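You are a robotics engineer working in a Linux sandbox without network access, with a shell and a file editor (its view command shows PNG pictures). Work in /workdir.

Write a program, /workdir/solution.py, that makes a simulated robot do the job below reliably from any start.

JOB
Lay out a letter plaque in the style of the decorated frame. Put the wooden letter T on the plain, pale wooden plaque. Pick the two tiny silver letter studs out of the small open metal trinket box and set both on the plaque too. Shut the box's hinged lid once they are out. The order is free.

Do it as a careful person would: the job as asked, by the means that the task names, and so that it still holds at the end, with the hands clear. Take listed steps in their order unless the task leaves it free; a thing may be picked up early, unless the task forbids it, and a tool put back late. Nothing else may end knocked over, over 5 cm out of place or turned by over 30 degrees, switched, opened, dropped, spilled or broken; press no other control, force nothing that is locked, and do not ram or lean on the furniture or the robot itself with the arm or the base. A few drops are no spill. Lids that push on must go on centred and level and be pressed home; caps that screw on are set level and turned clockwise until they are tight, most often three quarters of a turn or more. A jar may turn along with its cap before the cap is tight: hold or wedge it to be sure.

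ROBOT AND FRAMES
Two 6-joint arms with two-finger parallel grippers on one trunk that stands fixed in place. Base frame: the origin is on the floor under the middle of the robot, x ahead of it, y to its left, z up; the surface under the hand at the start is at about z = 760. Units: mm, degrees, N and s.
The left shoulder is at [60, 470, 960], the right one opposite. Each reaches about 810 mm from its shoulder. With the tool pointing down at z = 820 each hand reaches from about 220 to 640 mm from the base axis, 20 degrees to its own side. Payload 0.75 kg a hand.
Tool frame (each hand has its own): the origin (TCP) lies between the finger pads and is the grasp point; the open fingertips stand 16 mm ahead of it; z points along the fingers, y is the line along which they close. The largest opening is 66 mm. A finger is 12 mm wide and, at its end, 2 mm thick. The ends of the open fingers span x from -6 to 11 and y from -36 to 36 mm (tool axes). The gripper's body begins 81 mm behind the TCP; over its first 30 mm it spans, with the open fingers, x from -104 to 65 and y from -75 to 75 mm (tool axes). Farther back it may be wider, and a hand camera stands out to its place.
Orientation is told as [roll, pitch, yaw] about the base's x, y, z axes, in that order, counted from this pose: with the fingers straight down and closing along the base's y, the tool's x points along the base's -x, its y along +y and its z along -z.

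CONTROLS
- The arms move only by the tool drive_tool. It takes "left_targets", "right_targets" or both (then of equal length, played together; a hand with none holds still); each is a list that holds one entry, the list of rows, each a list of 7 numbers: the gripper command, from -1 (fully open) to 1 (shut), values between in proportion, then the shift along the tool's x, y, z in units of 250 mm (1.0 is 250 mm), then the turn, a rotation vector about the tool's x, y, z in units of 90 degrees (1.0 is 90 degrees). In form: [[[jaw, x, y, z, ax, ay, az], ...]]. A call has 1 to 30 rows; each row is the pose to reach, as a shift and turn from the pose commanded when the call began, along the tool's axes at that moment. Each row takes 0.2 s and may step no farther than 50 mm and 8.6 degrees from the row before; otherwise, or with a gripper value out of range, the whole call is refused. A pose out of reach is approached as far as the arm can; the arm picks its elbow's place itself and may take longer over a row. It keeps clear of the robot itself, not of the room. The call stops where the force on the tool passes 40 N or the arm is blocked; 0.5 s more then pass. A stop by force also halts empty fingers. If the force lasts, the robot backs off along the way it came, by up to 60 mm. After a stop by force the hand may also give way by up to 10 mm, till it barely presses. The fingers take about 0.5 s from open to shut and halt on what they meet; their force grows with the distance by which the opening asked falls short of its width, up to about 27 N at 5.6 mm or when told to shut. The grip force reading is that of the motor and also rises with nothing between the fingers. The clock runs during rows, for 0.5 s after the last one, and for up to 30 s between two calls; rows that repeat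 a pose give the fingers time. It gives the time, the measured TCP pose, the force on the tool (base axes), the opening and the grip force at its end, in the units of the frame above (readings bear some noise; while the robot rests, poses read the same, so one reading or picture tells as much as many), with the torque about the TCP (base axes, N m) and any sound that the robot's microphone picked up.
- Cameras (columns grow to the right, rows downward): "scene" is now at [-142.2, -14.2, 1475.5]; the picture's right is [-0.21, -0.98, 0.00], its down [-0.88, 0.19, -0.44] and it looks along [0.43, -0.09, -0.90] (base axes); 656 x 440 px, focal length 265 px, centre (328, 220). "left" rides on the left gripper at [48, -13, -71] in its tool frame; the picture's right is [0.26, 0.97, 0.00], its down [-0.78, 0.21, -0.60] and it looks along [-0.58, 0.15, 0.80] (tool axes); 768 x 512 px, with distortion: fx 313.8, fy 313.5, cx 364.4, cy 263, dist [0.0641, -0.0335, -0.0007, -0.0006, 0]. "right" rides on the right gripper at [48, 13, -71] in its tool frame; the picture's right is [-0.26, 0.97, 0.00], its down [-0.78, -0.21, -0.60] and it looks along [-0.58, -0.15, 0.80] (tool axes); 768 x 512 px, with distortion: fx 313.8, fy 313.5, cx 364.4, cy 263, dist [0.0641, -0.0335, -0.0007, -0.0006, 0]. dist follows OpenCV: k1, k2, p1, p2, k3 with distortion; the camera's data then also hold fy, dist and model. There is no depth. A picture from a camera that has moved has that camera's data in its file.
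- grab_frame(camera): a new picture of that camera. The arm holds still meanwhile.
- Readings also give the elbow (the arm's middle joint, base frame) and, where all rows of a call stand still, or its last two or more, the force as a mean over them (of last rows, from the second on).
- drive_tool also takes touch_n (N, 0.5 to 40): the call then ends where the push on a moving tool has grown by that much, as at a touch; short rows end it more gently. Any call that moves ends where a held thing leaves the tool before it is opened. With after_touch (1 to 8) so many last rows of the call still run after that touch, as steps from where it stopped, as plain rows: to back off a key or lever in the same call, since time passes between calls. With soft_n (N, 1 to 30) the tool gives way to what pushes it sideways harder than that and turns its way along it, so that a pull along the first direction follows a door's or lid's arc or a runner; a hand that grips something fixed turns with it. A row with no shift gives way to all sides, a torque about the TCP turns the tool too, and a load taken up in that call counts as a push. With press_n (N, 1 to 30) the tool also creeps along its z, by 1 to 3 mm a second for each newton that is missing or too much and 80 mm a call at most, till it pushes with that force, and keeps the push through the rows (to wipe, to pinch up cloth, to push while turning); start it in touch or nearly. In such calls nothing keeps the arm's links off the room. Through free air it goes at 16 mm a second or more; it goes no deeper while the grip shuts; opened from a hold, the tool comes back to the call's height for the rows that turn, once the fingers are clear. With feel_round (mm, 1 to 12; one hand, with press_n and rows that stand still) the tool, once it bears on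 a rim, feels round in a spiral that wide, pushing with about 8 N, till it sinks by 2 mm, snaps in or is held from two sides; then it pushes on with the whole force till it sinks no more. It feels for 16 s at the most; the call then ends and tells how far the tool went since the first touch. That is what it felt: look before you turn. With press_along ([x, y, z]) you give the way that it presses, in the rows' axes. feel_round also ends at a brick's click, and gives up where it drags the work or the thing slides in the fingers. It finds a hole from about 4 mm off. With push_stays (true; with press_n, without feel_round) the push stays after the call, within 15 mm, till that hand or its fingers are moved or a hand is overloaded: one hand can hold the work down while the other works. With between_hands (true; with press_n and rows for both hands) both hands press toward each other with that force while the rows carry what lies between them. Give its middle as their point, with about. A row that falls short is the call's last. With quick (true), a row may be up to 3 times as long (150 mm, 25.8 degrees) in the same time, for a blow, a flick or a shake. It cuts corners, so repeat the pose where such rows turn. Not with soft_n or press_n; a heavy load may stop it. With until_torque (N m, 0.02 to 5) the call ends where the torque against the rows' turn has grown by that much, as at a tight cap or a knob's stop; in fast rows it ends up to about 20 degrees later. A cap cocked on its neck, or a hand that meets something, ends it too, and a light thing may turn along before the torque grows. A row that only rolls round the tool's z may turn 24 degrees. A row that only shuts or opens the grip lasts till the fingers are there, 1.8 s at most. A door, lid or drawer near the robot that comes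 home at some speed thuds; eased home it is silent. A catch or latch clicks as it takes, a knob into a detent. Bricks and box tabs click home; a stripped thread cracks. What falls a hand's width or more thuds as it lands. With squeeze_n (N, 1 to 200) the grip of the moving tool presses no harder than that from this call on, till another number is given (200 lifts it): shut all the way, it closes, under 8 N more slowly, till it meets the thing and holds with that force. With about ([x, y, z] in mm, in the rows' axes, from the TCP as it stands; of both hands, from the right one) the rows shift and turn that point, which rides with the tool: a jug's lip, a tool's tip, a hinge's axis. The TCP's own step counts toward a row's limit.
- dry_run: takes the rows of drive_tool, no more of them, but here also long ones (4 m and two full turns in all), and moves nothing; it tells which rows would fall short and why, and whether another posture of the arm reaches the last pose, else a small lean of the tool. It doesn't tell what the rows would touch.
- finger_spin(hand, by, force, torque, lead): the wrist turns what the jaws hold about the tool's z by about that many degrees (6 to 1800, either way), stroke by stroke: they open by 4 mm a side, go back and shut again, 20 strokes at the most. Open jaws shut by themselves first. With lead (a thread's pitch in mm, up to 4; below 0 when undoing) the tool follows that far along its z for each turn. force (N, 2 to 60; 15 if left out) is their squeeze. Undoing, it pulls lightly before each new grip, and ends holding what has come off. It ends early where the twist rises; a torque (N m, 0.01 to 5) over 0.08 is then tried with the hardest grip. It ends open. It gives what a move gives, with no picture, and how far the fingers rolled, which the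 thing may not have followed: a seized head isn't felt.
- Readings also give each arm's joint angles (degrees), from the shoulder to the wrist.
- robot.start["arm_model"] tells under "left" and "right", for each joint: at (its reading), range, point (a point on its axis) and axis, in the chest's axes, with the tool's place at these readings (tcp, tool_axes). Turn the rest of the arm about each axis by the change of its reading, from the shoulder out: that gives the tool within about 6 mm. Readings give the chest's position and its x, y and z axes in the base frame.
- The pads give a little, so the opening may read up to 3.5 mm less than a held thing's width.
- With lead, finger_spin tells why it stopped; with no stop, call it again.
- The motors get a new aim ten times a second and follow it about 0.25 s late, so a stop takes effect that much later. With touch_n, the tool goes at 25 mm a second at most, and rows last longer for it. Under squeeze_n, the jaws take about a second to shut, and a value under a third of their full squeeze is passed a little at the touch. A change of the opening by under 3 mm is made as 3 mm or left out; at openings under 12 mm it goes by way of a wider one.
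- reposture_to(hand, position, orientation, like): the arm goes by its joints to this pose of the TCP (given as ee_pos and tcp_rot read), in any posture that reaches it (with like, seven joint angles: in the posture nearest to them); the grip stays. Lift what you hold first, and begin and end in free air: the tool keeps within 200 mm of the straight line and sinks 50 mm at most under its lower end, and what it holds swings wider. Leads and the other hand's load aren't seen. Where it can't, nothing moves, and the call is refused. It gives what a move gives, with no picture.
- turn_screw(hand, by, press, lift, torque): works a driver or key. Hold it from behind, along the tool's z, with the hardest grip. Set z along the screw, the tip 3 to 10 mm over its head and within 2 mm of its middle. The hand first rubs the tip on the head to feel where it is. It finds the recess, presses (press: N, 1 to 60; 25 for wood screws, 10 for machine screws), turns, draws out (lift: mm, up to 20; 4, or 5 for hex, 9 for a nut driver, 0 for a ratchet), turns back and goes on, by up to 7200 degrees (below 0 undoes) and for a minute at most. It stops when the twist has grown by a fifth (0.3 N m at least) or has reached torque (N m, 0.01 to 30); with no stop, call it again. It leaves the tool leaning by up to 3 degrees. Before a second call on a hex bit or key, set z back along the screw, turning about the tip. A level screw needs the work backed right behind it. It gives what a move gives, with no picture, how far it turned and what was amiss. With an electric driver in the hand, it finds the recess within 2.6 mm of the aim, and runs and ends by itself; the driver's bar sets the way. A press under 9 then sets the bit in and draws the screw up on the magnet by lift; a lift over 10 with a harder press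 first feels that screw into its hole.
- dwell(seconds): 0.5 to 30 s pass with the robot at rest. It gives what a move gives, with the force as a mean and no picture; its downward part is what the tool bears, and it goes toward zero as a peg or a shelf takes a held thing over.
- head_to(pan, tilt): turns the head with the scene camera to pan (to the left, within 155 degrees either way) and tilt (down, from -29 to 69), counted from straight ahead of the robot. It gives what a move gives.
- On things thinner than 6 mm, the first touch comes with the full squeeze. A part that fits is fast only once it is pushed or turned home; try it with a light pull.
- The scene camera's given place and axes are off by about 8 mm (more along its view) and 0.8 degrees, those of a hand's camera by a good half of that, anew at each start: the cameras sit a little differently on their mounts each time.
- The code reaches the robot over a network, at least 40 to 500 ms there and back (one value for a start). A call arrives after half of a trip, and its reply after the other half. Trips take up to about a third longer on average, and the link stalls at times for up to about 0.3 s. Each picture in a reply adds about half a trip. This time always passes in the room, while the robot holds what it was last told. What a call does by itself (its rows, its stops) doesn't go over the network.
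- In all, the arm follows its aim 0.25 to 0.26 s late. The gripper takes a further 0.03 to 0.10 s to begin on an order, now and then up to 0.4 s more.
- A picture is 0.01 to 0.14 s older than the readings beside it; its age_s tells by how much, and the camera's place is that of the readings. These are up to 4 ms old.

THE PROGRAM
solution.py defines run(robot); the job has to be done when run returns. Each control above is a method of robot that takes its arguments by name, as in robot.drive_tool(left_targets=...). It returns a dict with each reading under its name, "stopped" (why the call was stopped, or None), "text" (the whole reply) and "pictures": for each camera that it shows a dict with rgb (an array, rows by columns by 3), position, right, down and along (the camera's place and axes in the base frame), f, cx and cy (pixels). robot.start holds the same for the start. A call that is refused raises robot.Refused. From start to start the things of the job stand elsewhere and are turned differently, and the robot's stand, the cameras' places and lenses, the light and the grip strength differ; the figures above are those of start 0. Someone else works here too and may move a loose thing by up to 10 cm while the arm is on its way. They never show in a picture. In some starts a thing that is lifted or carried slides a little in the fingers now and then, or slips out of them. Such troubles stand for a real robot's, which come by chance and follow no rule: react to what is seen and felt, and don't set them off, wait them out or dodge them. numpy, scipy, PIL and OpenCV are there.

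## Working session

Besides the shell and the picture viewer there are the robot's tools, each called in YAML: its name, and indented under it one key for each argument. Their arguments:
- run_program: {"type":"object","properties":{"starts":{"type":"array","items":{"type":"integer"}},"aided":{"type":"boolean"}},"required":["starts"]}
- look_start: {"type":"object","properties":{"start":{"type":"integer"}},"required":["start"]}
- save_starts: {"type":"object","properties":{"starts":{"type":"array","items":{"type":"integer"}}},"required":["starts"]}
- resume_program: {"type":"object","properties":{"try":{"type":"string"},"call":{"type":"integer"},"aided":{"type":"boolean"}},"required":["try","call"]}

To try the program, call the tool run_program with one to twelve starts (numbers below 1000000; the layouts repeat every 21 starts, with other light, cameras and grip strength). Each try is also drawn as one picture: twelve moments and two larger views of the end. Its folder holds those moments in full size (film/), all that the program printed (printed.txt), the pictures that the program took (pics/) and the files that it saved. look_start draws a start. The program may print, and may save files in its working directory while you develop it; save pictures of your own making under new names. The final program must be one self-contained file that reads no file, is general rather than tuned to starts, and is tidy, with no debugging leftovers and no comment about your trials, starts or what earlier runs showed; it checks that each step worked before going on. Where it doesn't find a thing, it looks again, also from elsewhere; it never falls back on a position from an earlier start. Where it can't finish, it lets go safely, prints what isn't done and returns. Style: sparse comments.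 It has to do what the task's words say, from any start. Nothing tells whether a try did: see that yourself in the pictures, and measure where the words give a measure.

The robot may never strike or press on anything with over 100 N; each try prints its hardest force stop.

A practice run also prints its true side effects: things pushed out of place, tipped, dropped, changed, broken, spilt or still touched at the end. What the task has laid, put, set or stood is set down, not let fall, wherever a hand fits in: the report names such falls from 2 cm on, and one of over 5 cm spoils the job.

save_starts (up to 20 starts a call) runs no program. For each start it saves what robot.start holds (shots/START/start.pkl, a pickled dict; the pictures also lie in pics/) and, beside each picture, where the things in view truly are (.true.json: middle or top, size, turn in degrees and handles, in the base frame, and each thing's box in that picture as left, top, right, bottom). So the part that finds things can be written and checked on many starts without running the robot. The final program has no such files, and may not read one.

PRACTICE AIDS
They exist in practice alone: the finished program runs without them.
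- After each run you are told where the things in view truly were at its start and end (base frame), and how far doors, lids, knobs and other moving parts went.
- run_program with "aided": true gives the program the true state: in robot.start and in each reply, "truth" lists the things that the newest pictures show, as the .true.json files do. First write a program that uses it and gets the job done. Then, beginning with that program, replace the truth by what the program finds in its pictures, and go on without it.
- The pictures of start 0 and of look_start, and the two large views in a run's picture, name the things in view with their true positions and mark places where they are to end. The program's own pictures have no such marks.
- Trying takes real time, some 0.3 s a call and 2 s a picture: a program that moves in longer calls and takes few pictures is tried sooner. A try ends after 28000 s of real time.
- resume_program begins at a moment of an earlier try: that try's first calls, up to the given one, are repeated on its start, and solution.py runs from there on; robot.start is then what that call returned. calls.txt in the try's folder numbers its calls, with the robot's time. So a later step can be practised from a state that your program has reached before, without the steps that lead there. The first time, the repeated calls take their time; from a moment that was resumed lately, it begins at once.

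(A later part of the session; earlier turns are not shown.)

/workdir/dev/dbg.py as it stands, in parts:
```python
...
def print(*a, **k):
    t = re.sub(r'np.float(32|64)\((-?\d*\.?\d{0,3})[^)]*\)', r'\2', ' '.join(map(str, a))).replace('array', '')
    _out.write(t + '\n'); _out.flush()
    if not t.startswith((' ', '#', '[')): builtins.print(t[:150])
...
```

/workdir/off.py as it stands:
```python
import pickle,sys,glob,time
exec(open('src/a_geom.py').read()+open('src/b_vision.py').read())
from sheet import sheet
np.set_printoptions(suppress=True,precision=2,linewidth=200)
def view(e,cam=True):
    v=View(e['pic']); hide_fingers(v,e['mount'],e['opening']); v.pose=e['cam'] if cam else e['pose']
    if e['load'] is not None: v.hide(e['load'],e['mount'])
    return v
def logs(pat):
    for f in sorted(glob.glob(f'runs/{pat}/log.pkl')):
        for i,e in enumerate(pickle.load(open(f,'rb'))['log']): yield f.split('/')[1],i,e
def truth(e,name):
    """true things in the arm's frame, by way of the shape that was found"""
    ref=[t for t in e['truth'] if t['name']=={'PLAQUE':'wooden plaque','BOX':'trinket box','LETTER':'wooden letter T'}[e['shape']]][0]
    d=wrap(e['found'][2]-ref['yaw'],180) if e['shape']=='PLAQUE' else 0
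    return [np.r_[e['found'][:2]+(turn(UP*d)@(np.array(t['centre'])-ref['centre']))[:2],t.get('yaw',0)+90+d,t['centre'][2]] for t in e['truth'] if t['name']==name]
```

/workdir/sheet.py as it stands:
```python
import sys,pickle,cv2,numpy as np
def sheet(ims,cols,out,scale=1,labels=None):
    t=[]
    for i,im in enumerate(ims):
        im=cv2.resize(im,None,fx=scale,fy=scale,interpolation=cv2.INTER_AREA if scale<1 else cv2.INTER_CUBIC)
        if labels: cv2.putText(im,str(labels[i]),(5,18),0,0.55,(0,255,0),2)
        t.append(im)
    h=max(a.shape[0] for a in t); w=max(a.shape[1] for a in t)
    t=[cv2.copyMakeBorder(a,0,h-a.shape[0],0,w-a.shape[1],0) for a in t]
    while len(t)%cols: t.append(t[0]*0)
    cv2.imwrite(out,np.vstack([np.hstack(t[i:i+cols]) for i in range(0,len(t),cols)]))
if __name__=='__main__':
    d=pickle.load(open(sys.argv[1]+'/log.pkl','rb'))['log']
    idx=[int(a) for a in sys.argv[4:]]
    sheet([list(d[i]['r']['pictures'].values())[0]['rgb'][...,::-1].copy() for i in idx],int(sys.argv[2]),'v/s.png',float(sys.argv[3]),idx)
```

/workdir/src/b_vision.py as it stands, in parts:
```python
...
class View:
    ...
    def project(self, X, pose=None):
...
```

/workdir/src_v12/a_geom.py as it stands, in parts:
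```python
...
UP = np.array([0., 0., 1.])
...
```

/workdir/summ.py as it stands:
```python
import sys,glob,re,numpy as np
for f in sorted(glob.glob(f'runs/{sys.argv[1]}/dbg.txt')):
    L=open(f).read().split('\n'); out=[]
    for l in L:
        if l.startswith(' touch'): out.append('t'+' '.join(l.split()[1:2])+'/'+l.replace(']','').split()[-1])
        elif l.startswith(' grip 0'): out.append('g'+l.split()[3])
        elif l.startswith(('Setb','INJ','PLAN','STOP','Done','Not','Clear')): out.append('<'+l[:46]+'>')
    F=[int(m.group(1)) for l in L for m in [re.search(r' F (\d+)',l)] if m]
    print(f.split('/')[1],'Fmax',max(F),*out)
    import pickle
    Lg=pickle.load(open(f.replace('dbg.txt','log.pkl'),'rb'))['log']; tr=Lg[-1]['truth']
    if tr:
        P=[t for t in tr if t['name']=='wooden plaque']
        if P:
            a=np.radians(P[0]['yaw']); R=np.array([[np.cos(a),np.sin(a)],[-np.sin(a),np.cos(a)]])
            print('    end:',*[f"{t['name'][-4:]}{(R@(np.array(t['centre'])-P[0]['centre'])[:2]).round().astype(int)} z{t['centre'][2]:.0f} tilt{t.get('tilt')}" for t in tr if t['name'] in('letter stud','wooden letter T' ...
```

```bash
cd /workdir && python summ.py '022_*'; grep -n "" runs/022_start18/dbg.txt | awk -F: '$1>1' | grep -n "INJECTED right blind for 99" ; n=$(grep -n "INJECTED right blind for 99" runs/022_start18/dbg.txt | cut -d: -f1); sed -n "$((n-2)),$((n+125))p" runs/022_start18/dbg.txt | cut -c1-150
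```

```text
022_start18 Fmax 31 t-0.4/-0. g14.7 <INJECTED left blind for 99> t4.7/5.2 <Setback: the plaque was not found> t-0.8/-0.3 g14.7 <INJECTED left blind for 1> t2.3/2.3 t0.1/0.1 g11.5 <INJECTED right blind for 99> <STOP stopped in row 9 (right hand): the held t> <Setback: it slipped out of the fingers> t0.3/0.3 g11.5 <INJECTED right blind for 1> t1.4/2.9 t3.3/4.5 g11.5 <INJECTED right blind for 0> t2.3/4. <Setback: the stud is not where it was> <Setback: the open lid was not found> <Setback: the open lid was not found> <Setback: the open lid was not found> <Setback: the open lid was not found> <Setback: the open lid was not found> <Setback: the open lid was not found> <Setback: the open lid was not found> <Setback: the open lid was not found> <Setback: the open lid was not found> <Setback: the open lid was not found> <Setback: the open lid was not found> <Setback: the open lid was not found> <Setback: the open lid was not found> <Setback: the open lid was not found> <Setback: the open lid was not found> <Setback: the open lid was not found> <Setback: the open lid was not found> <Setback: the open lid was not found> <Not done: the studs are not both on the plaque>
    end: er T[3 0] z776 tilt0 stud[41  2] z774 tilt180 stud[-27   4] z774 tilt0
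022_start19 Fmax 30 <Setback: the letter T is not where it was> t-0.8/-0.3 g14.8 <INJECTED left blind for 99> t-0.2/-0.4 <Setback: the plaque was not found> t-1.4/-0.9 g14.8 <INJECTED left blind for 1> t-1.4/-1.1 t-1.2/-1.2 g14.8 <INJECTED left blind for 0> t-0.8/-0.6 t-0.4/-0.4 g11.6 <INJECTED right blind for 99> t-0.6/-0.6 <Setback: the plaque was not found> t-0.3/-0.3 g11.6 <INJECTED right blind for 1> t0.7/0.7 t-0.1/-0.1 g11.6 <INJECTED right blind for 0> t0.1/0.1 g0.0 t-0.5/-0.5 <Done.>
    end: er T[-13  -2] z776 tilt0 stud[29 16] z774 tilt0 stud[21 -5] z774 tilt0
022_start221 Fmax 32 t0.4/4. g15.1 <INJECTED left blind for 99> t2.1/3.8 <Setback: the plaque was not found> t0.5/3.4 g15.1 <INJECTED left blind for 1> t9.1/11.4 t0.6/0.6 g11.8 <INJECTED right blind for 99> t0.1/0.1 <Setback: the plaque was not found> t0.0/0. g11.8 <INJECTED right blind for 1> t-2.2/-2.1 t0.6/0.6 g11.8 <INJECTED right blind for 0> t2.0/3.2 g0.0 t1.6/1.6 <Done.>
    end: er T[-4 -6] z776 tilt0 stud[31  4] z774 tilt0 stud[-32   0] z774 tilt0
160:161:INJECTED right blind for 99
 touch 0.1 then [2.  1.5 0.1]
 grip 0 -> 11.5 32.8 [ 435.9 -133.4  769.1]
INJECTED right blind for 99
 mv r [ 435.9 -133.4  797. ] 77 ln 0 err [-2.2 -2.2 -5.8] rot 0.5 F 8 w 11.5  t 290
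 mv r [ 360.6 -103.8  797. ] 61 ln 0 err [ 1.8 -0.3  0.7] rot 0.2 F 20 w 11.5  t 293
 mv r [365.1  73.8 797. ] 61 ln 18 err [ 0.6 -1.4 -1.3] rot 0.6 F 26 w 11.5  t 298
#26 see PLAQUE [391.6  59.8 157.6 760. ] corr [-1.3 -0.7] 0.6 now [-0.1  0.8  1.9] 0.4 sd [0.5 0.6 0.8]
 mv r [365.8  72.4 885. ] 61 ln 22 err [-0.5  1.1  1.1] rot 0.3 F 27 w 11.5  t 301
 mv r [479.6 -38.7 885. ] 83 ln 16 err [-1.5 -1.4 -1.6] rot 0.8 F 14 w 11.5  t 306
#27 see PLAQUE [391.3  58.8 157.5 760. ] corr [-1.3 -1.3] -0.2 now [-0.1  0.2  1.9] -0.4 sd [0.5 0.4 1.8]
 mv r [478.1 -40.1 955. ] 83 ln 20 err [-0.7 -0.8 -2. ] rot 0.2 F 12 w 11.5  t 308
 mv r [502.6 -22.8 955. ] 118 ln 28 err [ 0.4 -0.3  0.6] rot 0.1 F 5 w 11.5  t 312
#28 see PLAQUE [390.8  59.4 157.8 760. ] corr [-1.1 -1.7] -0.6 now [ 0.1 -0.1  1.9] -0.9 sd [0.7 0.4 2.3]
 mv r [503.  -23.1 990. ] 118 ln 32 err [-0.4  1.  -1.2] rot 0.3 F 26 w 11.5  t 314
STOP stopped in row 9 (right hand): the held thing left the tool; the commanded pose is now the measured one
 grip 9.0 -> 9.9 0.0 [481.9 -62.4 992.8]
 grip 66.0 -> 66.0 0.0 [481.7 -62.5 992.9]
Setback: it slipped out of the fingers
 grip 66.0 -> 65.8 0.1 [ 299.1  420.2 1008.1]
 grip 66.0 -> 66.0 0.0 [481.7 -62.5 992.9]
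 mv r [358.   29.  992.9] 33 ln 20 err [0.1 0.3 2.3] rot 0.7 F 23 w 66.0  t 333
 mv r [358.  29. 885.] 33 ln 10 err [ 0.9  1.2 -0.4] rot 0.3 F 26 w 66.0  t 335
#29 see PLAQUE [392.3  60.7 157.5 760. ] corr [-0.7 -1.2] -0.1 now [0.5 0.3 1.9] -0.3 sd [0.5 0.8 1.4]
 studs 780.0 []
 studs 772.0 []
 mv r [ 414.5 -155.8  885. ] 15 ln 0 err [-1.8 -0.4  1.7] rot 0.6 F 20 w 66.0  t 340
#30 see BOX [ 442.7 -149.8   66.1  760. ] corr [0.  1.1] 2.6 now [0.5 1.4 1.9] 2.3 sd [0.8 0.9 1.2]
 lid [ 442.7 -149.8   66.1  760. ]
 studs 769.0 [([ 430.2, -159.8])]
 grip 21 -> 21.4 0.0 [ 412.6 -156.7  889.4]
 mv r [ 430.2 -159.8  889.4] 40 ln 0 err [ 0.   0.3 -1.4] rot 0.3 F 17 w 21.4  t 346
 mv r [ 430.2 -159.8  817. ] 40 ln 0 err [1.3 0.3 0.9] rot 0.4 F 6 w 21.4  t 348
#31 see BOX [ 443.5 -149.1   66.2  760. ] corr [ 0.3 -0.3] -1.9 now [0.8 1.1 1.9] 0.4 sd [0.8 0.7 0.7]
 studs 769.0 [([ 430.7, -159.8])]
 mv r [ 430.7 -159.8  795. ] 40 ln 0 err [-0.1 -0.4  0.4] rot 0.2 F 6 w 21.4  t 350
#32 see BOX [ 443.7 -149.1   65.9  760. ] corr [ 0.2 -0.1] -0.3 now [1.  0.9 1.9] 0.1 sd [0.7 0.6 0.6]
 studs 769.0 [([ 431.2, -159.8])]
 mv r [ 431.2 -159.8  785. ] 40 ln 0 err [ 0.1 -0.4  0.1] rot 0.4 F 16 w 21.4  t 352
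 mv r [ 431.2 -159.8  778.7] 40 ln 0 err [-0.9  0.2 -0.9] rot 0.5 F 5 w 21.4  t 353
 mv r [ 431.2 -159.8  774.3] 40 ln 0 err [-1.9 -1.6 -2.5] rot 0.7 F 16 w 21.2  t 355
 mv r [ 429.4 -161.4  769.2] 40 ln 0 err [1.8 1.6 0. ] rot 0.6 F 19 w 21.4  t 356
 mv r [ 431.1 -159.9  766.8] 40 ln 0 err [1.2 0.6 2.9] rot 0.6 F 13 w 21.4  t 358
 mv r [ 432.3 -159.3  767.2] 40 ln 0 err [0.2 1.  2.1] rot 0.2 F 18 w 21.2  t 359
 touch 0.3 then [1.3 1.5 0.3]
 grip 0 -> 11.5 33.1 [ 432.7 -157.8  769.3]
INJECTED right blind for 1
 mv r [ 432.7 -157.8  797. ] 40 ln 0 err [-0.  -1.  -1.8] rot 0.3 F 10 w 11.5  t 363
 mv r [ 367.6 -103.5  797. ] 61 ln 0 err [ 0.4 -1.7 -0.5] rot 0.5 F 11 w 11.5  t 365
 mv r [365.7  75.  797. ] 61 ln 18 err [ 1.3  0.3 -3. ] rot 0.6 F 16 w 11.5  t 370
#33 see PLAQUE [391.5  59.8 157.7 760. ] corr [-1.3 -0.4] -0.1 now [-0.2  0.6  1.9] 0.0 sd [0.4 0.6 0.7]
 mv r [367.   75.3 885. ] 61 ln 22 err [-0.7 -0.4 -1.9] rot 0.3 F 11 w 11.5  t 373
 mv r [406.8 -61.6 885. ] 33 ln 0 err [-0.9 -0.6  1. ] rot 0.6 F 8 w 11.5  t 377
#34 see PLAQUE [391.8  59.4 157.5 760. ] corr [-0.8 -0.2] -0.1 now [0.2 0.7 1.9] -0.0 sd [0.4 0.7 1.5]
 mv r [365.3  73.6 885.9] 61 ln 22 err [2.8 2.  0.6] rot 0.8 F 7 w 11.5  t 382
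 mv r [365.3  73.6 802. ] 61 ln 18 err [-1.8  1.2  1.3] rot 0.5 F 18 w 11.5  t 384
 mv r [365.3  73.6 794.3] 61 ln 18 err [ 0.9 -2.5 -1.3] rot 0.6 F 15 w 11.5  t 386
 mv r [365.3  73.6 785.2] 61 ln 18 err [-0.4 -0.2 -0.6] rot 0.4 F 7 w 11.5  t 387
 mv r [365.3  73.6 780.2] 61 ln 18 err [-1.5  0.5 -2. ] rot 0.3 F 8 w 11.5  t 389
 mv r [365.3  73.6 775.7] 61 ln 18 err [ 1.7 -0.4  1.5] rot 0.2 F 26 w 11.5  t 390
 mv r [367.   73.2 774.7] 61 ln 18 err [ 0.4  0.1 -0.3] rot 0.3 F 17 w 11.5  t 392
 mv r [367.3  73.3 771.9] 61 ln 18 err [0.6 0.6 2.9] rot 0.2 F 26 w 11.5  t 393
 mv r [367.9  73.8 772.3] 61 ln 18 err [0.6 1.4 2.6] rot 0.4 F 27 w 11.5  t 394
 touch 1.4 then [3.3 1.7 2.9]
 grip 21 -> 21.6 0.0 [369.3  75.1 774.9]
 mv r [369.3  75.1 885. ] 61 ln 22 err [-0.9 -2.  -7.2] rot 1.1 F 9 w 21.6  t 400
 grip 66.0 -> 66.0 0.0 [368.4  73.7 883. ]
 mv r [358.1  28.9 885. ] 33 ln 10 err [-0.6  0.7 -3.4] rot 0.1 F 9 w 66.0  t 406
#35 see PLAQUE [392.8  60.6 157.4 760. ] corr [ 0.3 -0.4] 0.3 now [0.5 0.4 1.9] 0.3 sd [0.5 0.7 1.3]
 studs 780.0 [([365.9,  71.5])]
 studs 772.0 [([368.8,  74.6])]
 mv r [ 419.9 -154.7  885. ] 15 ln 0 err [0.4 0.2 0. ] rot 0.5 F 19 w 66.0  t 410
#36 see BOX [ 445.9 -150.9   67.2  760. ] corr [0.3 0.8] 1.8 now [0.8 1.2 1.9] 2.1 sd [0.8 0.9 1.1]
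 lid [ 445.9 -150.9   67.2  760. ]
 studs 769.0 []
 mv r [330.4  48.2 885. ] 15 ln 12 err [ 0.1 -0.8 -0.8] rot 0.7 F 25 w 66.0  t 416
 studs 760.0 []
 mv r [355.2  31.2 885. ] 85 ln 10 err [ 0.2  0.6 -0.1] rot 0.3 F 16 w 66.0  t 422
 studs 760.0 []
 mv r [451.3 -66.6 885. ] -1 ln 4 err [-0.8 -0.8 -1. ] rot 0.3 F 25 w 66.0  t 430
 studs 760.0 [([474.5, -50.9]), ([ 491. , -112.4])]
 grip 21 -> 20.9 0.0 [452.1 -68.1 884.5]
 mv r [474.5 -50.9 885. ] -90 ln 12 err [-1.6  0.  -0.9] rot 0.2 F 11 w 20.9  t 439
 mv r [474.5 -50.9 808. ] -90 ln 8 err [0.9 2.9 1.3] rot 0.5 F 25 w 20.9  t 441
 studs 760.0 [([472.5, -53.4])]
 mv r [472.5 -53.4 786. ] -90 ln 8 err [-0.6 -1.2  0. ] rot 0.3 F 6 w 20.9  t 444
 studs 760.0 [([473. , -53.4])]
 mv r [473.  -53.4 776. ] -90 ln 8 err [-1.8 -1.1 -0.9] rot 0.6 F 22 w 20.9  t 446
 mv r [473.  -53.4 769.3] -90 ln 8 err [ 0.3  0.1 -1.3] rot 0.2 F 11 w 20.9  t 447
 mv r [473.  -53.4 765.1] -90 ln 8 err [2.  0.2 1.7] rot 0.4 F 7 w 20.9  t 449
 mv r [475.  -53.2 764.3] -90 ln 8 err [ 0.2 -0.1  0.4] rot 0.1 F 25 w 20.9  t 450
 mv r [473.  -53.4 762.1] -90 ln 8 err [1.8 0.6 2.1] rot 0.3 F 20 w 20.9  t 451
 mv r [474.7 -52.9 761.7] -90 ln 8 err [-0.1  0.1  2.5] rot 0.4 F 25 w 20.9  t 453
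 mv r [474.7 -52.8 761.7] -90 ln 8 err [0.5 0.4 2.3] rot 0.1 F 14 w 21.4  t 454
 mv r [475.2 -52.4 761.5] -90 ln 8 err [0.1 0.  2.5] rot 0.2 F 17 w 21.6  t 456
 mv r [475.3 -52.4 771.9] -90 ln 8 err [-1.   0.3 -7.5] rot 0.5 F 27 w 20.9  t 457
 touch 3.3 then [1.3 1.4 4.5]
 grip 0 -> 11.5 32.7 [473.7 -52.5 764.7]
INJECTED right blind for 0
 mv r [473.7 -52.5 797. ] -90 ln 8 err [-1.2 -1.4 -5. ] rot 0.7 F 9 w 11.5  t 461
 mv r [431.6  44.4 797. ] 54 ln 20 err [0.9 0.9 3.4] rot 0.5 F 27 w 11.5  t 472
#42 see PLAQUE [391.5  59.3 157.5 760. ] corr [-1.1 -0.9] -2.1 now [-0.3  0.2  1.9] 0.0 sd [0.6 0.6 0.7]
 mv r [430.3  43.2 789.2] 54 ln 20 err [-1.1 -1.  -2.7] rot 0.4 F 16 w 11.5  t 474
 mv r [430.3  43.2 781.4] 54 ln 20 err [-0.   0.2 -0.3] rot 0.3 F 7 w 11.5  t 476
 mv r [430.3  43.2 778.2] 54 ln 20 err [ 0.9 -0.8  0.9] rot 0.3 F 14 w 11.5  t 477
 mv r [430.3  43.2 776.5] 54 ln 20 err [-0.8  0.7  0.6] rot 0.4 F 8 w 11.5  t 478
 mv r [430.3  43.2 774.6] 54 ln 20 err [-0.2  0.9  2.5] rot 0.3 F 8 w 11.5  t 480
 mv r [430.1  44.2 774.6] 54 ln 20 err [0.9 1.  2.5] rot 0.6 F 25 w 11.5  t 481
 mv r [431.   45.2 774.7] 54 ln 20 err [0.5 0.9 2.8] rot 0.4 F 25 w 11.5  t 483
 mv r [431.5  46.  775. ] 54 ln 20 err [0.7 0.6 1.7] rot 0.2 F 26 w 11.5  t 484
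 mv r [432.2  46.6 774.1] 54 ln 20 err [0.8 0.8 1.9] rot 0.2 F 18 w 11.5  t 485
 touch 2.3 then [2.7 4.2 4. ]
 grip 21 -> 21.6 0.1 [433.1  47.4 776.1]
 mv r [433.1  47.4 885. ] 54 ln 24 err [ -1.   -3.1 -13.9] rot 1.4 F 9 w 21.6  t 491
 mv r [433.1  47.4 885. ] 54 ln 24 err [ 0.  -0.1  0.3] rot 0.2 F 9 w 21.6  t 493
 grip 66.0 -> 66.0 0.1 [432.2  48.  886.9]
 mv r [357.7  28.8 885. ] 33 ln 10 err [-0.7 -2.1 -1.4] rot 0.2 F 16 w 66.0  t 498
#43 see PLAQUE [393.8  61.8 158.  760. ] corr [0.6 0.1] 0.3 now [0.2 0.3 1.9] 0.3 sd [0.5 0.6 1.1]
 studs 780.0 [([366.9,  72.3])]
 studs 772.0 [([369.8,  75.3])]
 mv r [ 422.  -156.3  885. ] 15 ln 0 err [-0.3  3.9  2. ] rot 1.1 F 21 w 66.0  t 503
#44 see BOX [ 446.2 -151.3   67.4  760. ] corr [0.3 0.5] 1.7 now [0.5 0.8 1.9] 1.9 sd [0.8 0.8 1.1]
 lid [ 446.2 -151.3   67.4  760. ]
 studs 769.0 []
 mv r [389.   21.2 885. ] 9 ln 14 err [ 2.4 -2.9 -2.8] rot 0.8 F 26 w 66.0  t 508
 studs 760.0 []
 mv r [412.1   1.  885. ] 79 ln 12 err [-1.7  1.7 -0.8] rot 0.4 F 9 w 66.0  t 514
 studs 760.0 []
 mv r [330.4  48.2 885. ] 15 ln 12 err [ 1.2 -2.6 -0.8] rot 0.6 F 7 w 66.0  t 521
```

View /workdir/runs/022_start18/film.png

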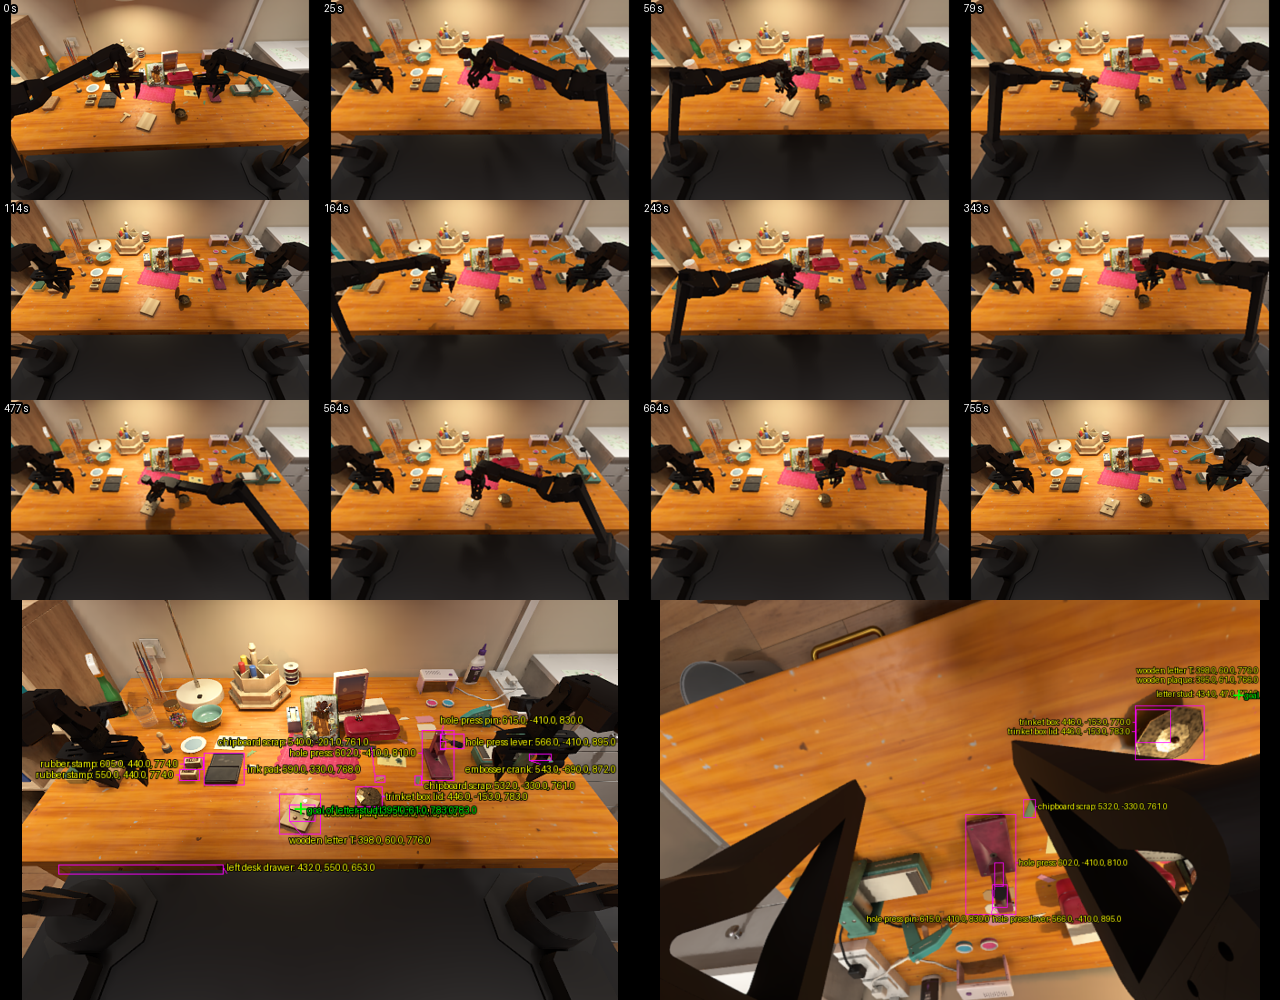

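```bash
cd /workdir && n=$(grep -n "^#44 see" runs/022_start18/dbg.txt | cut -d: -f1); sed -n "$((n+7)),$((n+45))p" runs/022_start18/dbg.txt | cut -c1-130; cat > a31.py <<'P'
exec(open('off.py').read())
L=pickle.load(open('runs/022_start18/log.pkl','rb'))['log']
ims=[];labs=[]
for i in (39,40,41,43,45,46,48,49,50,51,52,53):
    e=L[i]; v=view(e); im=np.array(e['pic']['rgb'])[...,::-1].copy()
    for c,h,b,r in e.get('studs',[]):
        for s in r: cv2.circle(im,tuple(np.round(v.project(s+UP*2.5)).astype(int).tolist()),22,(0,255,0),1)
    ims.append(im[:330,100:668]); labs.append(i)
    print(i,[(t['centre'],t.get('tilt')) for t in e['truth'] if 'stud' in t['name'] or 'lid' in t['name']][:3])
sheet(ims,3,'v/s.png',.9,labs)
P
python a31.py
```

```text
 mv r [330.4  48.2 885. ] 15 ln 12 err [ 1.2 -2.6 -0.8] rot 0.6 F 7 w 66.0  t 521
 studs 760.0 []
 mv r [355.2  31.2 885. ] 85 ln 10 err [-0.4  2.2  1. ] rot 0.4 F 9 w 66.0  t 528
 studs 760.0 []
 mv r [448.1 -69.4 885. ] -1 ln 6 err [-1.8 -1.5  0.1] rot 0.4 F 6 w 66.0  t 535
 studs 760.0 [([ 494. , -111.4])]
 grip 21 -> 20.9 0.1 [446.9 -71.6 885.9]
 mv r [ 494.  -111.4  885.9] 40 ln 6 err [-0.1  2.9 -1. ] rot 0.3 F 19 w 20.9  t 542
 mv r [ 494.  -111.4  808. ] 40 ln 0 err [0.2 0.4 1. ] rot 0.2 F 27 w 20.9  t 544
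 studs 760.0 []
Setback: the stud is not where it was
 grip 66.0 -> 65.8 0.1 [ 299.1  420.2 1008.1]
 mv r [ 494.1 -111.   885. ] 39 ln 6 err [ 0.1 -1.6 -3.5] rot 0.5 F 30 w 20.9  t 548
 grip 66.0 -> 65.8 0.1 [ 494.1 -112.7  881.5]
 mv r [367.7  22.6 885. ] 58 ln 10 err [0.6 0.5 1.3] rot 0.9 F 18 w 65.8  t 553
#51 see PLAQUE [393.5  61.4 157.9 760. ] corr [-0.6 -0.3] -1.2 now [-0.1  0.5  1.9] 0.7 sd [0.5 0.8 1.2]
 studs 780.0 [([366.9,  71.2])]
 studs 772.0 [([369.5,  75.4])]
 mv r [ 426.9 -166.3  885. ] 40 ln 0 err [-0.6  1.4  0.5] rot 0.8 F 19 w 65.8  t 557
#52 see BOX [ 442.6 -154.7   66.1  760. ] corr [0.4 0.3] -8.7 now [0.2 0.9 1.9] -7.9 sd [0.8 0.9 1.1]
 lid None
Setback: the open lid was not found
 grip 66.0 -> 65.8 0.1 [ 299.1  420.2 1008.1]
 mv r [ 426.2 -164.8  885. ] 40 ln 1 err [ 0.2 -0.5  0.4] rot 0.1 F 8 w 65.8  t 559
 grip 66.0 -> 65.8 0.0 [ 426.4 -165.3  885.4]
 mv r [378.2  18.  885. ] 83 ln 10 err [ 1.8 -1.8 -3.3] rot 0.7 F 27 w 65.8  t 564
#53 see PLAQUE [392.7  62.8 157.9 760. ] corr [ 0.6 -0.6] 5.3 now [0.8 0.2 1.9] -2.6 sd [0.6 0.7 1.3]
 studs 780.0 [([368.2,  71.4]), ([429.2,  45.9])]
 studs 772.0 [([369.2,  75.8]), ([432.7,  49.8])]
 mv r [ 435. -173.  885.] 65 ln 0 err [-1.8  2.7 -1.7] rot 0.9 F 20 w 65.8  t 568
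#54 see BOX [ 444.  -154.8   66.2  760. ] corr [-0.1  0. ] -6.5 now [0.7 0.2 1.9] -9.1 sd [0.8 0.9 1. ]
 lid None
Setback: the open lid was not found
 grip 66.0 -> 65.8 0.1 [ 299.1  420.2 1008.1]
 mv r [ 433.2 -170.4  885. ] 64 ln 1 err [-0.2 -0.7  0.7] rot 0.0 F 8 w 65.8  t 570
 grip 66.0 -> 65.8 0.0 [ 433.  -171.1  885.7]
 mv r [356.1  28.4 885. ] 33 ln 12 err [ 0.2 -1.5 -1.6] rot 0.9 F 25 w 65.8  t 576
#55 see PLAQUE [396.5  64.4 158.2 760. ] corr [ 0.9 -1.4] 4.7 now [ 1.6 -1.3  1.9] -4.4 sd [0.6 0.6 1.5]
 studs 780.0 [([368.7,  74.3])]
39 [([476.0, -51.0, 762.0], 180), ([466.0, -106.0, 816.0], None), ([693.0, -48.0, 778.0], 0)]
40 [([476.0, -51.0, 762.0], 180), ([466.0, -106.0, 816.0], None), ([693.0, -48.0, 778.0], 0)]
41 [([476.0, -51.0, 762.0], 180), ([466.0, -106.0, 816.0], None), ([693.0, -48.0, 778.0], 0)]
43 [([434.0, 47.0, 774.0], 180), ([371.0, 75.0, 774.0], 0), ([466.0, -106.0, 816.0], None)]
45 [([434.0, 47.0, 774.0], 180), ([371.0, 75.0, 774.0], 0), ([466.0, -106.0, 816.0], None)]
46 [([434.0, 47.0, 774.0], 180), ([371.0, 75.0, 774.0], 0), ([466.0, -106.0, 816.0], None)]
48 [([434.0, 47.0, 774.0], 180), ([371.0, 75.0, 774.0], 0), ([466.0, -106.0, 816.0], None)]
49 [([434.0, 47.0, 774.0], 180), ([466.0, -106.0, 816.0], None), ([693.0, -48.0, 778.0], 0)]
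50 [([434.0, 47.0, 774.0], 180), ([446.0, -153.0, 783.0], None), ([693.0, -48.0, 778.0], 0)]
51 [([434.0, 47.0, 774.0], 180), ([371.0, 75.0, 774.0], 0), ([446.0, -153.0, 783.0], None)]
52 [([371.0, 75.0, 774.0], 0), ([446.0, -153.0, 783.0], None), ([693.0, -48.0, 778.0], 0)]
53 [([434.0, 47.0, 774.0], 180), ([371.0, 75.0, 774.0], 0), ([446.0, -153.0, 783.0], None)]
```

View /workdir/v/s.png

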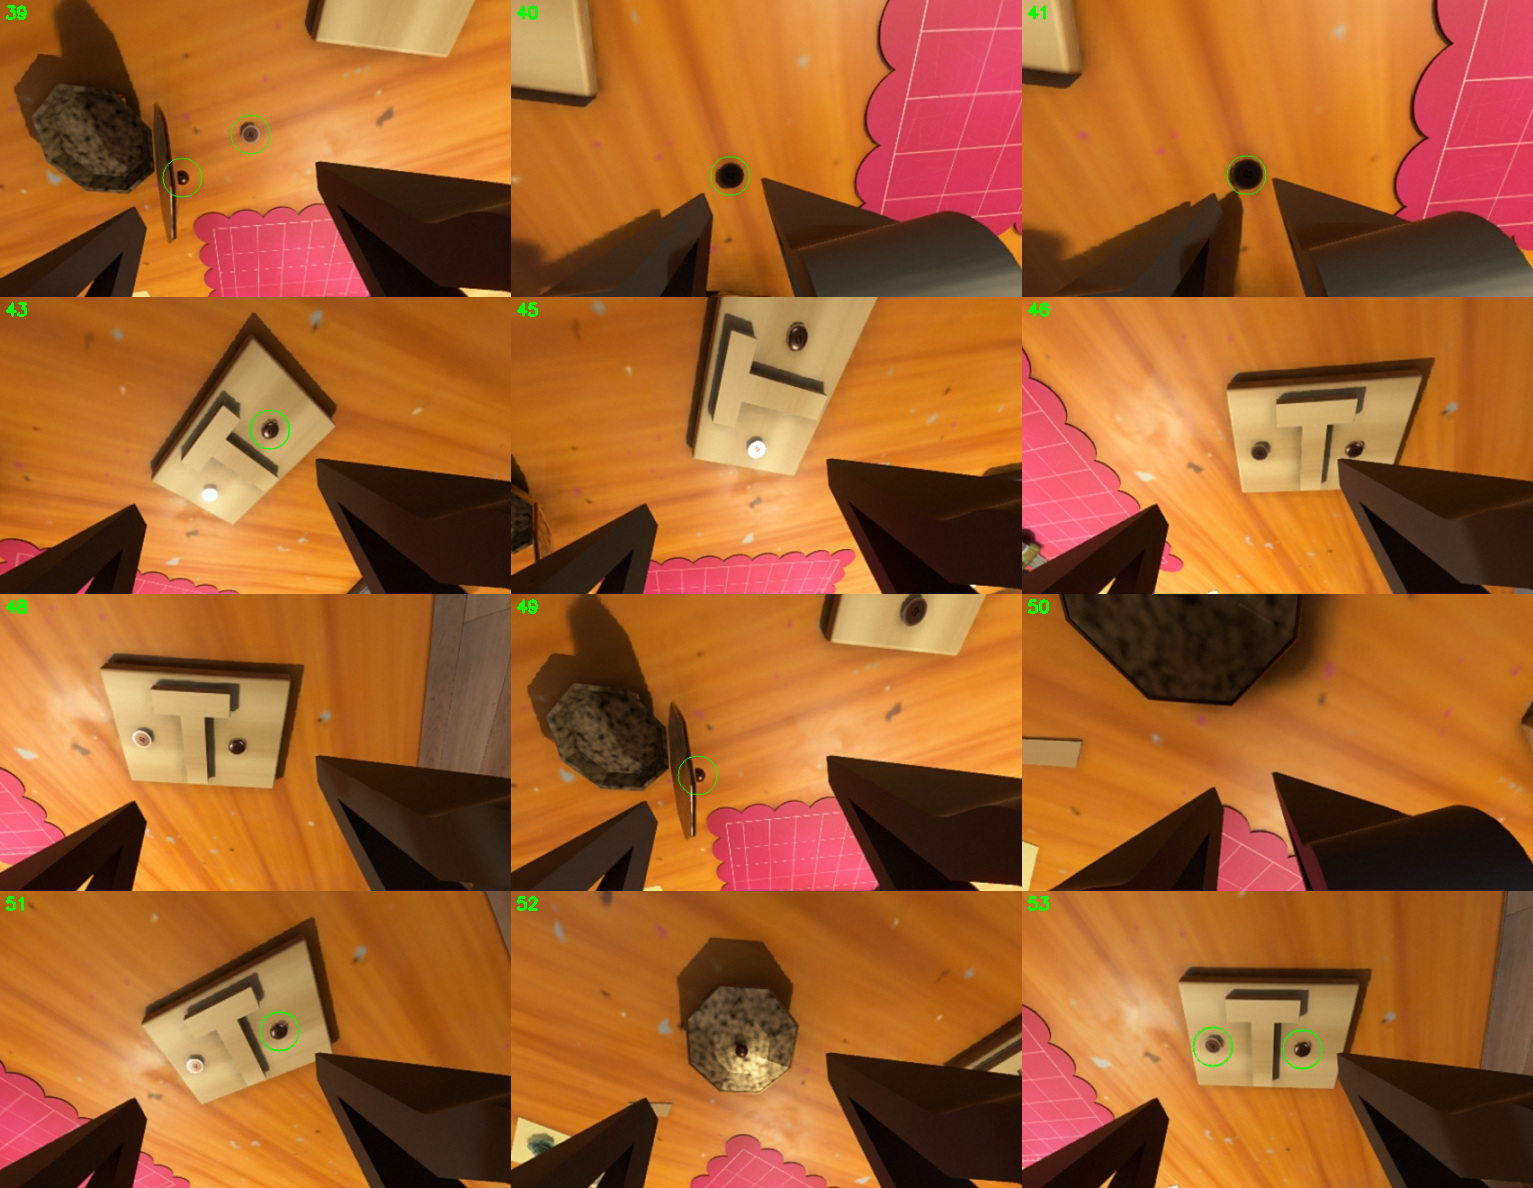

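```bash
cd /workdir && n=$(grep -n "INJECTED left blind for 1" runs/022_start221/dbg.txt | cut -d: -f1); sed -n "$((n-6)),$((n+28))p" runs/022_start221/dbg.txt | cut -c1-130; echo; n=$(grep -n "INJECTED left blind for 1" runs/022_start19/dbg.txt | cut -d: -f1); sed -n "$((n)),$((n+24))p" runs/022_start19/dbg.txt | cut -c1-130; cat a20.py
```

```text
 mv l [384.1 133.9 763.8] -22 ln 27 err [-0.8  1.2 -0.7] rot 0.4 F 4 w 36.0  t 171
 mv l [383.2 135.2 760.6] -22 ln 27 err [-0.2  0.1  2.1] rot 0.3 F 13 w 36.4  t 173
 mv l [383.1 135.2 760.3] -22 ln 27 err [ 0.  -0.2  2.5] rot 0.3 F 17 w 36.8  t 174
 mv l [383.1 135.1 765.9] -22 ln 27 err [-0.9  1.3 -2.5] rot 0.8 F 11 w 36.0  t 175
 touch 0.5 then [-1.9  2.4  3.4]
 grip 0 -> 15.1 19.8 [383.  136.  764.9]
INJECTED left blind for 1
 mv l [383. 136. 797.] -21 ln 27 err [ 1.   0.8 -0.4] rot 0.3 F 9 w 15.1  t 179
 mv l [463.1 -20.9 797. ] -93 ln 29 err [-3.7 -1.4 -7.4] rot 1.1 F 21 w 15.1  t 186
#19 see PLAQUE None corr [0. 0.] 0.0 now [ 3.3 -2.  -0.2] -3.0 sd [1.3 1.3 2.2]
 mv l [459.5 -22.3 885. ] -93 ln 31 err [ 0.9  2.5 -0.4] rot 0.3 F 9 w 15.1  t 189
 mv l [452.4  92.2 885. ] -26 ln 0 err [ 0.3 -2.2  6.2] rot 0.7 F 8 w 15.1  t 197
#20 see PLAQUE [466.2 -19.8  -3.4 760. ] corr [1.  0.1] -1.0 now [ 4.4 -1.8 -0.2] -4.0 sd [0.7 0.9 2.7]
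 mv l [466.2 -19.8 890.2] -93 ln 30 err [-2.4  1.  -8.4] rot 1.0 F 12 w 15.1  t 204
 mv l [466.2 -19.8 802. ] -93 ln 27 err [ 0.9 -1.8  3.1] rot 0.6 F 21 w 15.1  t 206
 mv l [466.2 -19.8 796.1] -93 ln 27 err [-1.   0.6 -2.6] rot 0.4 F 17 w 15.1  t 208
 mv l [466.2 -19.8 785.8] -93 ln 27 err [-0.5  1.6 -2.1] rot 0.6 F 19 w 15.1  t 209
 mv l [466.2 -19.8 780. ] -93 ln 27 err [ 2.9 -0.7  3.9] rot 0.6 F 6 w 15.1  t 210
 mv l [469.1 -20.5 780. ] -93 ln 27 err [ 0.7 -1.5  3.5] rot 0.7 F 27 w 15.1  t 212
 mv l [469.8 -22.  779.8] -93 ln 27 err [ 0.9 -1.2  3.6] rot 0.3 F 28 w 15.0  t 213
 touch 9.1 then [ 4.5 -3.4 11.4]
 grip 30 -> 29.8 0.0 [470.3 -22.9 781.6]
 mv l [470.3 -22.9 885. ] -93 ln 32 err [-0.8  2.  -7. ] rot 0.8 F 24 w 30.0  t 218
 grip 66.0 -> 66.0 0.1 [469.1 -20.2 878.3]
 mv l [469.1 -20.2 885. ] -93 ln 31 err [ 1.3 -0.6  2.6] rot 0.6 F 9 w 66.0  t 220
 mv l [417.4   3.  885. ] -25 ln 12 err [-1.3 -1.6  1. ] rot 0.6 F 13 w 66.0  t 227
#21 see PLAQUE [464.2 -18.3  -3.8 760. ] corr [0.  0.8] -0.3 now [ 4.4 -1.1 -0.3] -4.3 sd [0.9 0.5 1.3]
 studs 780.0 []
 studs 772.0 []
 mv l [415.9   1.4 990. ] -26 ln 20 err [-0.8  0.4 -1.4] rot 0.5 F 7 w 66.0  t 230
 mv l [ 300.  420. 1005.] 0 ln 0 err [-2.3  1.3  3.1] rot 1.9 F 7 w 66.0  t 236
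 mv r [ 445.3  -54.2 1008.8] 73 ln 16 err [  0.6   1.1 -16. ] rot 1.8 F 28 w 66.0  t 242
 mv r [445.3 -54.2 885. ] 73 ln 6 err [1.8 0.4 1. ] rot 0.2 F 9 w 66.0  t 244
#22 see PLAQUE [464.  -22.3  -3.7 760. ] corr [-0.9 -0.2] -0.1 now [ 1.3  1.6 -2. ] 1.5 sd [0.6 0.8 1.2]
 studs 780.0 []

INJECTED left blind for 1
 mv l [371.8 157.7 797. ] -37 ln 3 err [ 0.2 -1.9 -0.5] rot 0.6 F 10 w 14.8  t 236
 mv l [363.6 -14.6 797. ] -127 ln 4 err [ 0.5  2.9 -6.1] rot 0.9 F 14 w 14.8  t 243
#23 see PLAQUE [375.8 -23.9 143.2 760. ] corr [-0.4 -0.1] 0.9 now [ 1.5 -1.9 -2.9] -0.6 sd [0.9 1.1 1.1]
 mv l [364.1 -11.8 885. ] -127 ln 7 err [-1.  -1.1  0.8] rot 0.4 F 10 w 14.8  t 246
 mv l [464.6  58.5 885. ] -82 ln 8 err [-1.8 -0.1 -0.5] rot 0.4 F 25 w 14.8  t 250
#24 see PLAQUE [381.8 -16.  143.  760. ] corr [ 1.4 -0.6] -2.1 now [ 3.3 -2.4 -2.9] -3.5 sd [0.8 0.6 2.8]
 mv l [369.8  -7.  885. ] -127 ln 6 err [2.  0.9 0.1] rot 0.3 F 26 w 14.8  t 255
 mv l [369.8  -7.  802. ] -127 ln 3 err [-0.7 -0.3 -0.3] rot 0.2 F 21 w 14.8  t 257
 mv l [369.8  -7.  792.7] -127 ln 3 err [-1.2 -0.7 -0.7] rot 0.2 F 4 w 14.8  t 259
 mv l [369.8  -7.  784.1] -127 ln 3 err [ 0.3 -0.3  2. ] rot 0.2 F 7 w 14.8  t 261
 mv l [369.8  -7.  780.6] -127 ln 3 err [ 0.7 -0.1 -1.1] rot 0.2 F 6 w 14.8  t 262
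 mv l [369.8  -7.  776.6] -127 ln 3 err [0.3 0.4 0.6] rot 0.3 F 7 w 14.8  t 264
 mv l [369.8  -7.  774.7] -127 ln 3 err [ 0.1 -0.4 -0.6] rot 0.4 F 25 w 14.8  t 265
 mv l [369.9  -7.5 771.6] -127 ln 3 err [ 0.1  0.7 -0.2] rot 0.0 F 28 w 14.8  t 267
 mv l [370.   -6.7 768.9] -127 ln 3 err [0.  0.  2.3] rot 0.0 F 10 w 14.8  t 268
 mv l [370.   -6.7 768.7] -127 ln 3 err [ 0.2 -0.2  2.2] rot 0.1 F 10 w 14.8  t 270
 touch -1.4 then [ 0.4  0.1 -1.1]
 grip 30 -> 30.0 0.0 [370.8  -7.2 770. ]
 mv l [370.8  -7.2 885. ] -127 ln 6 err [ 0.6  0.4 -3.3] rot 0.2 F 8 w 29.6  t 275
 grip 66.0 -> 65.6 0.0 [371.7  -7.3 884.9]
 mv l [369.8  11.2 885. ] -82 ln 2 err [-1.5  1.  -1.5] rot 0.3 F 27 w 65.6  t 281
#25 see PLAQUE [375.3 -19.3 143.2 760. ] corr [-0.3 -0.6] 3.4 now [ 2.9 -2.9 -2.9] -0.1 sd [0.9 0.6 1.2]
 studs 780.0 []
 studs 772.0 []
from off import *
D=pickle.load(open('studs.pkl','rb'))
def maps(view,centre,half,base,res=.5,ri=(3,6.2),ro=(7.3,10.5),n=6,wid=45):
    rgb, free, g = view.from_above(view.rgb, centre, base + STUD_HEIGHT - .5, half + 12, res)
    free = free.astype(np.float32)
    k = np.arange(-round(12 / res), round(12 / res) + 1) * res
    radius, angle = np.hypot(k[:, None], k[None, :]), np.degrees(np.arctan2(k[:, None], k[None, :]))
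    logs=np.log(rgb+6)*free[...,None]
    def mean(region):
        kernel = (region / region.sum()).astype(np.float32)
        share = cv2.filter2D(free, -1, kernel)
        return cv2.filter2D(logs, -1, kernel) / (share[..., None] + 1e-3), share
    steps=[];oks=[]
    for a in np.arange(0,360,360/n):
        sector = abs(wrap(angle - a)) <= wid
        i,o=mean(sector&(radius>ri[0])&(radius<ri[1])),mean(sector&(radius>ro[0])&(radius<ro[1]))
        steps.append(i[0]-o[0]); oks.append((i[1]>.3)&(o[1]>.3))
    return np.array(steps),np.array(oks),g
def peaks(score,g,centre,half):
    score=cv2.GaussianBlur(score.astype(np.float32)*(np.hypot(g[:, None], g[None, :]) < half),(0,0),1); out=[]
    while score.max()>.02 and len(out)<8:
        i, j = np.unravel_index(score.argmax(), score.shape)
        out.append((np.array([centre[0] + g[j], centre[1] + g[i]]),score[i,j]))
        score[np.hypot(g[:, None] - g[i], g[None, :] - g[j]) < 11] = 0
    return out
W={'dark':[-1/3,-1/3,-1/3],'green':[0,-1,0],'pink':[.5,-1,.5],'g+p':[.5,-2,.5],'d+2p':[.67,-2.33,.67],'rg':[1,-1.5,0]}
res={}
for kind,r,i,e,c,half,base,st,where in D:
    v=view(e)
    if kind=='table':
        v.hide(lid_outline(where['BOX']*[1,1,0,1]+[0,0,67,0])[0])
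        for sh,nm in ((BOX,'BOX'),(PLAQUE,'PLAQUE')):
            top=sh.outline(where[nm])[0]; v.hide(np.vstack([top,top-UP*sh.height]))
    steps,oks,g=maps(v,c,half,base,n=8,wid=30)
    st=[s for s in st if gap(s,c)<half-5 and abs(s[3]-base-2)<4 and v.sample(v.free,v.project(at_height(s,base+2))[None])[0]>.99]
    for name,w in W.items():
        S=steps@np.array(w,np.float32); S=np.sort(np.where(oks,S,9),0); ok=oks.sum(0)>=6
        for rank in (0,1):
            P=peaks(np.where(ok,S[rank],0),g,c,half)
            R=res.setdefault((kind,name,rank),([],[]))
            for s in st: R[0].append((max([q for p,q in P if gap(p,s)<8],default=0),r,i))
            R[1].append((max([q for p,q in P if all(gap(p,s)>8 for s in st) and (kind=='table' or PLAQUE.inside(c,p)>0)],default=0),r,i))
for k,(t,f) in res.items():
    t.sort(); f.sort(reverse=True)
    print(k,len(t),'T',np.array([a[0] for a in t[:4]]),'med %.2f'%t[len(t)//2][0],'F',np.array([a[0] for a in f[:4]]),t[0][1:],f[0][1:])
```

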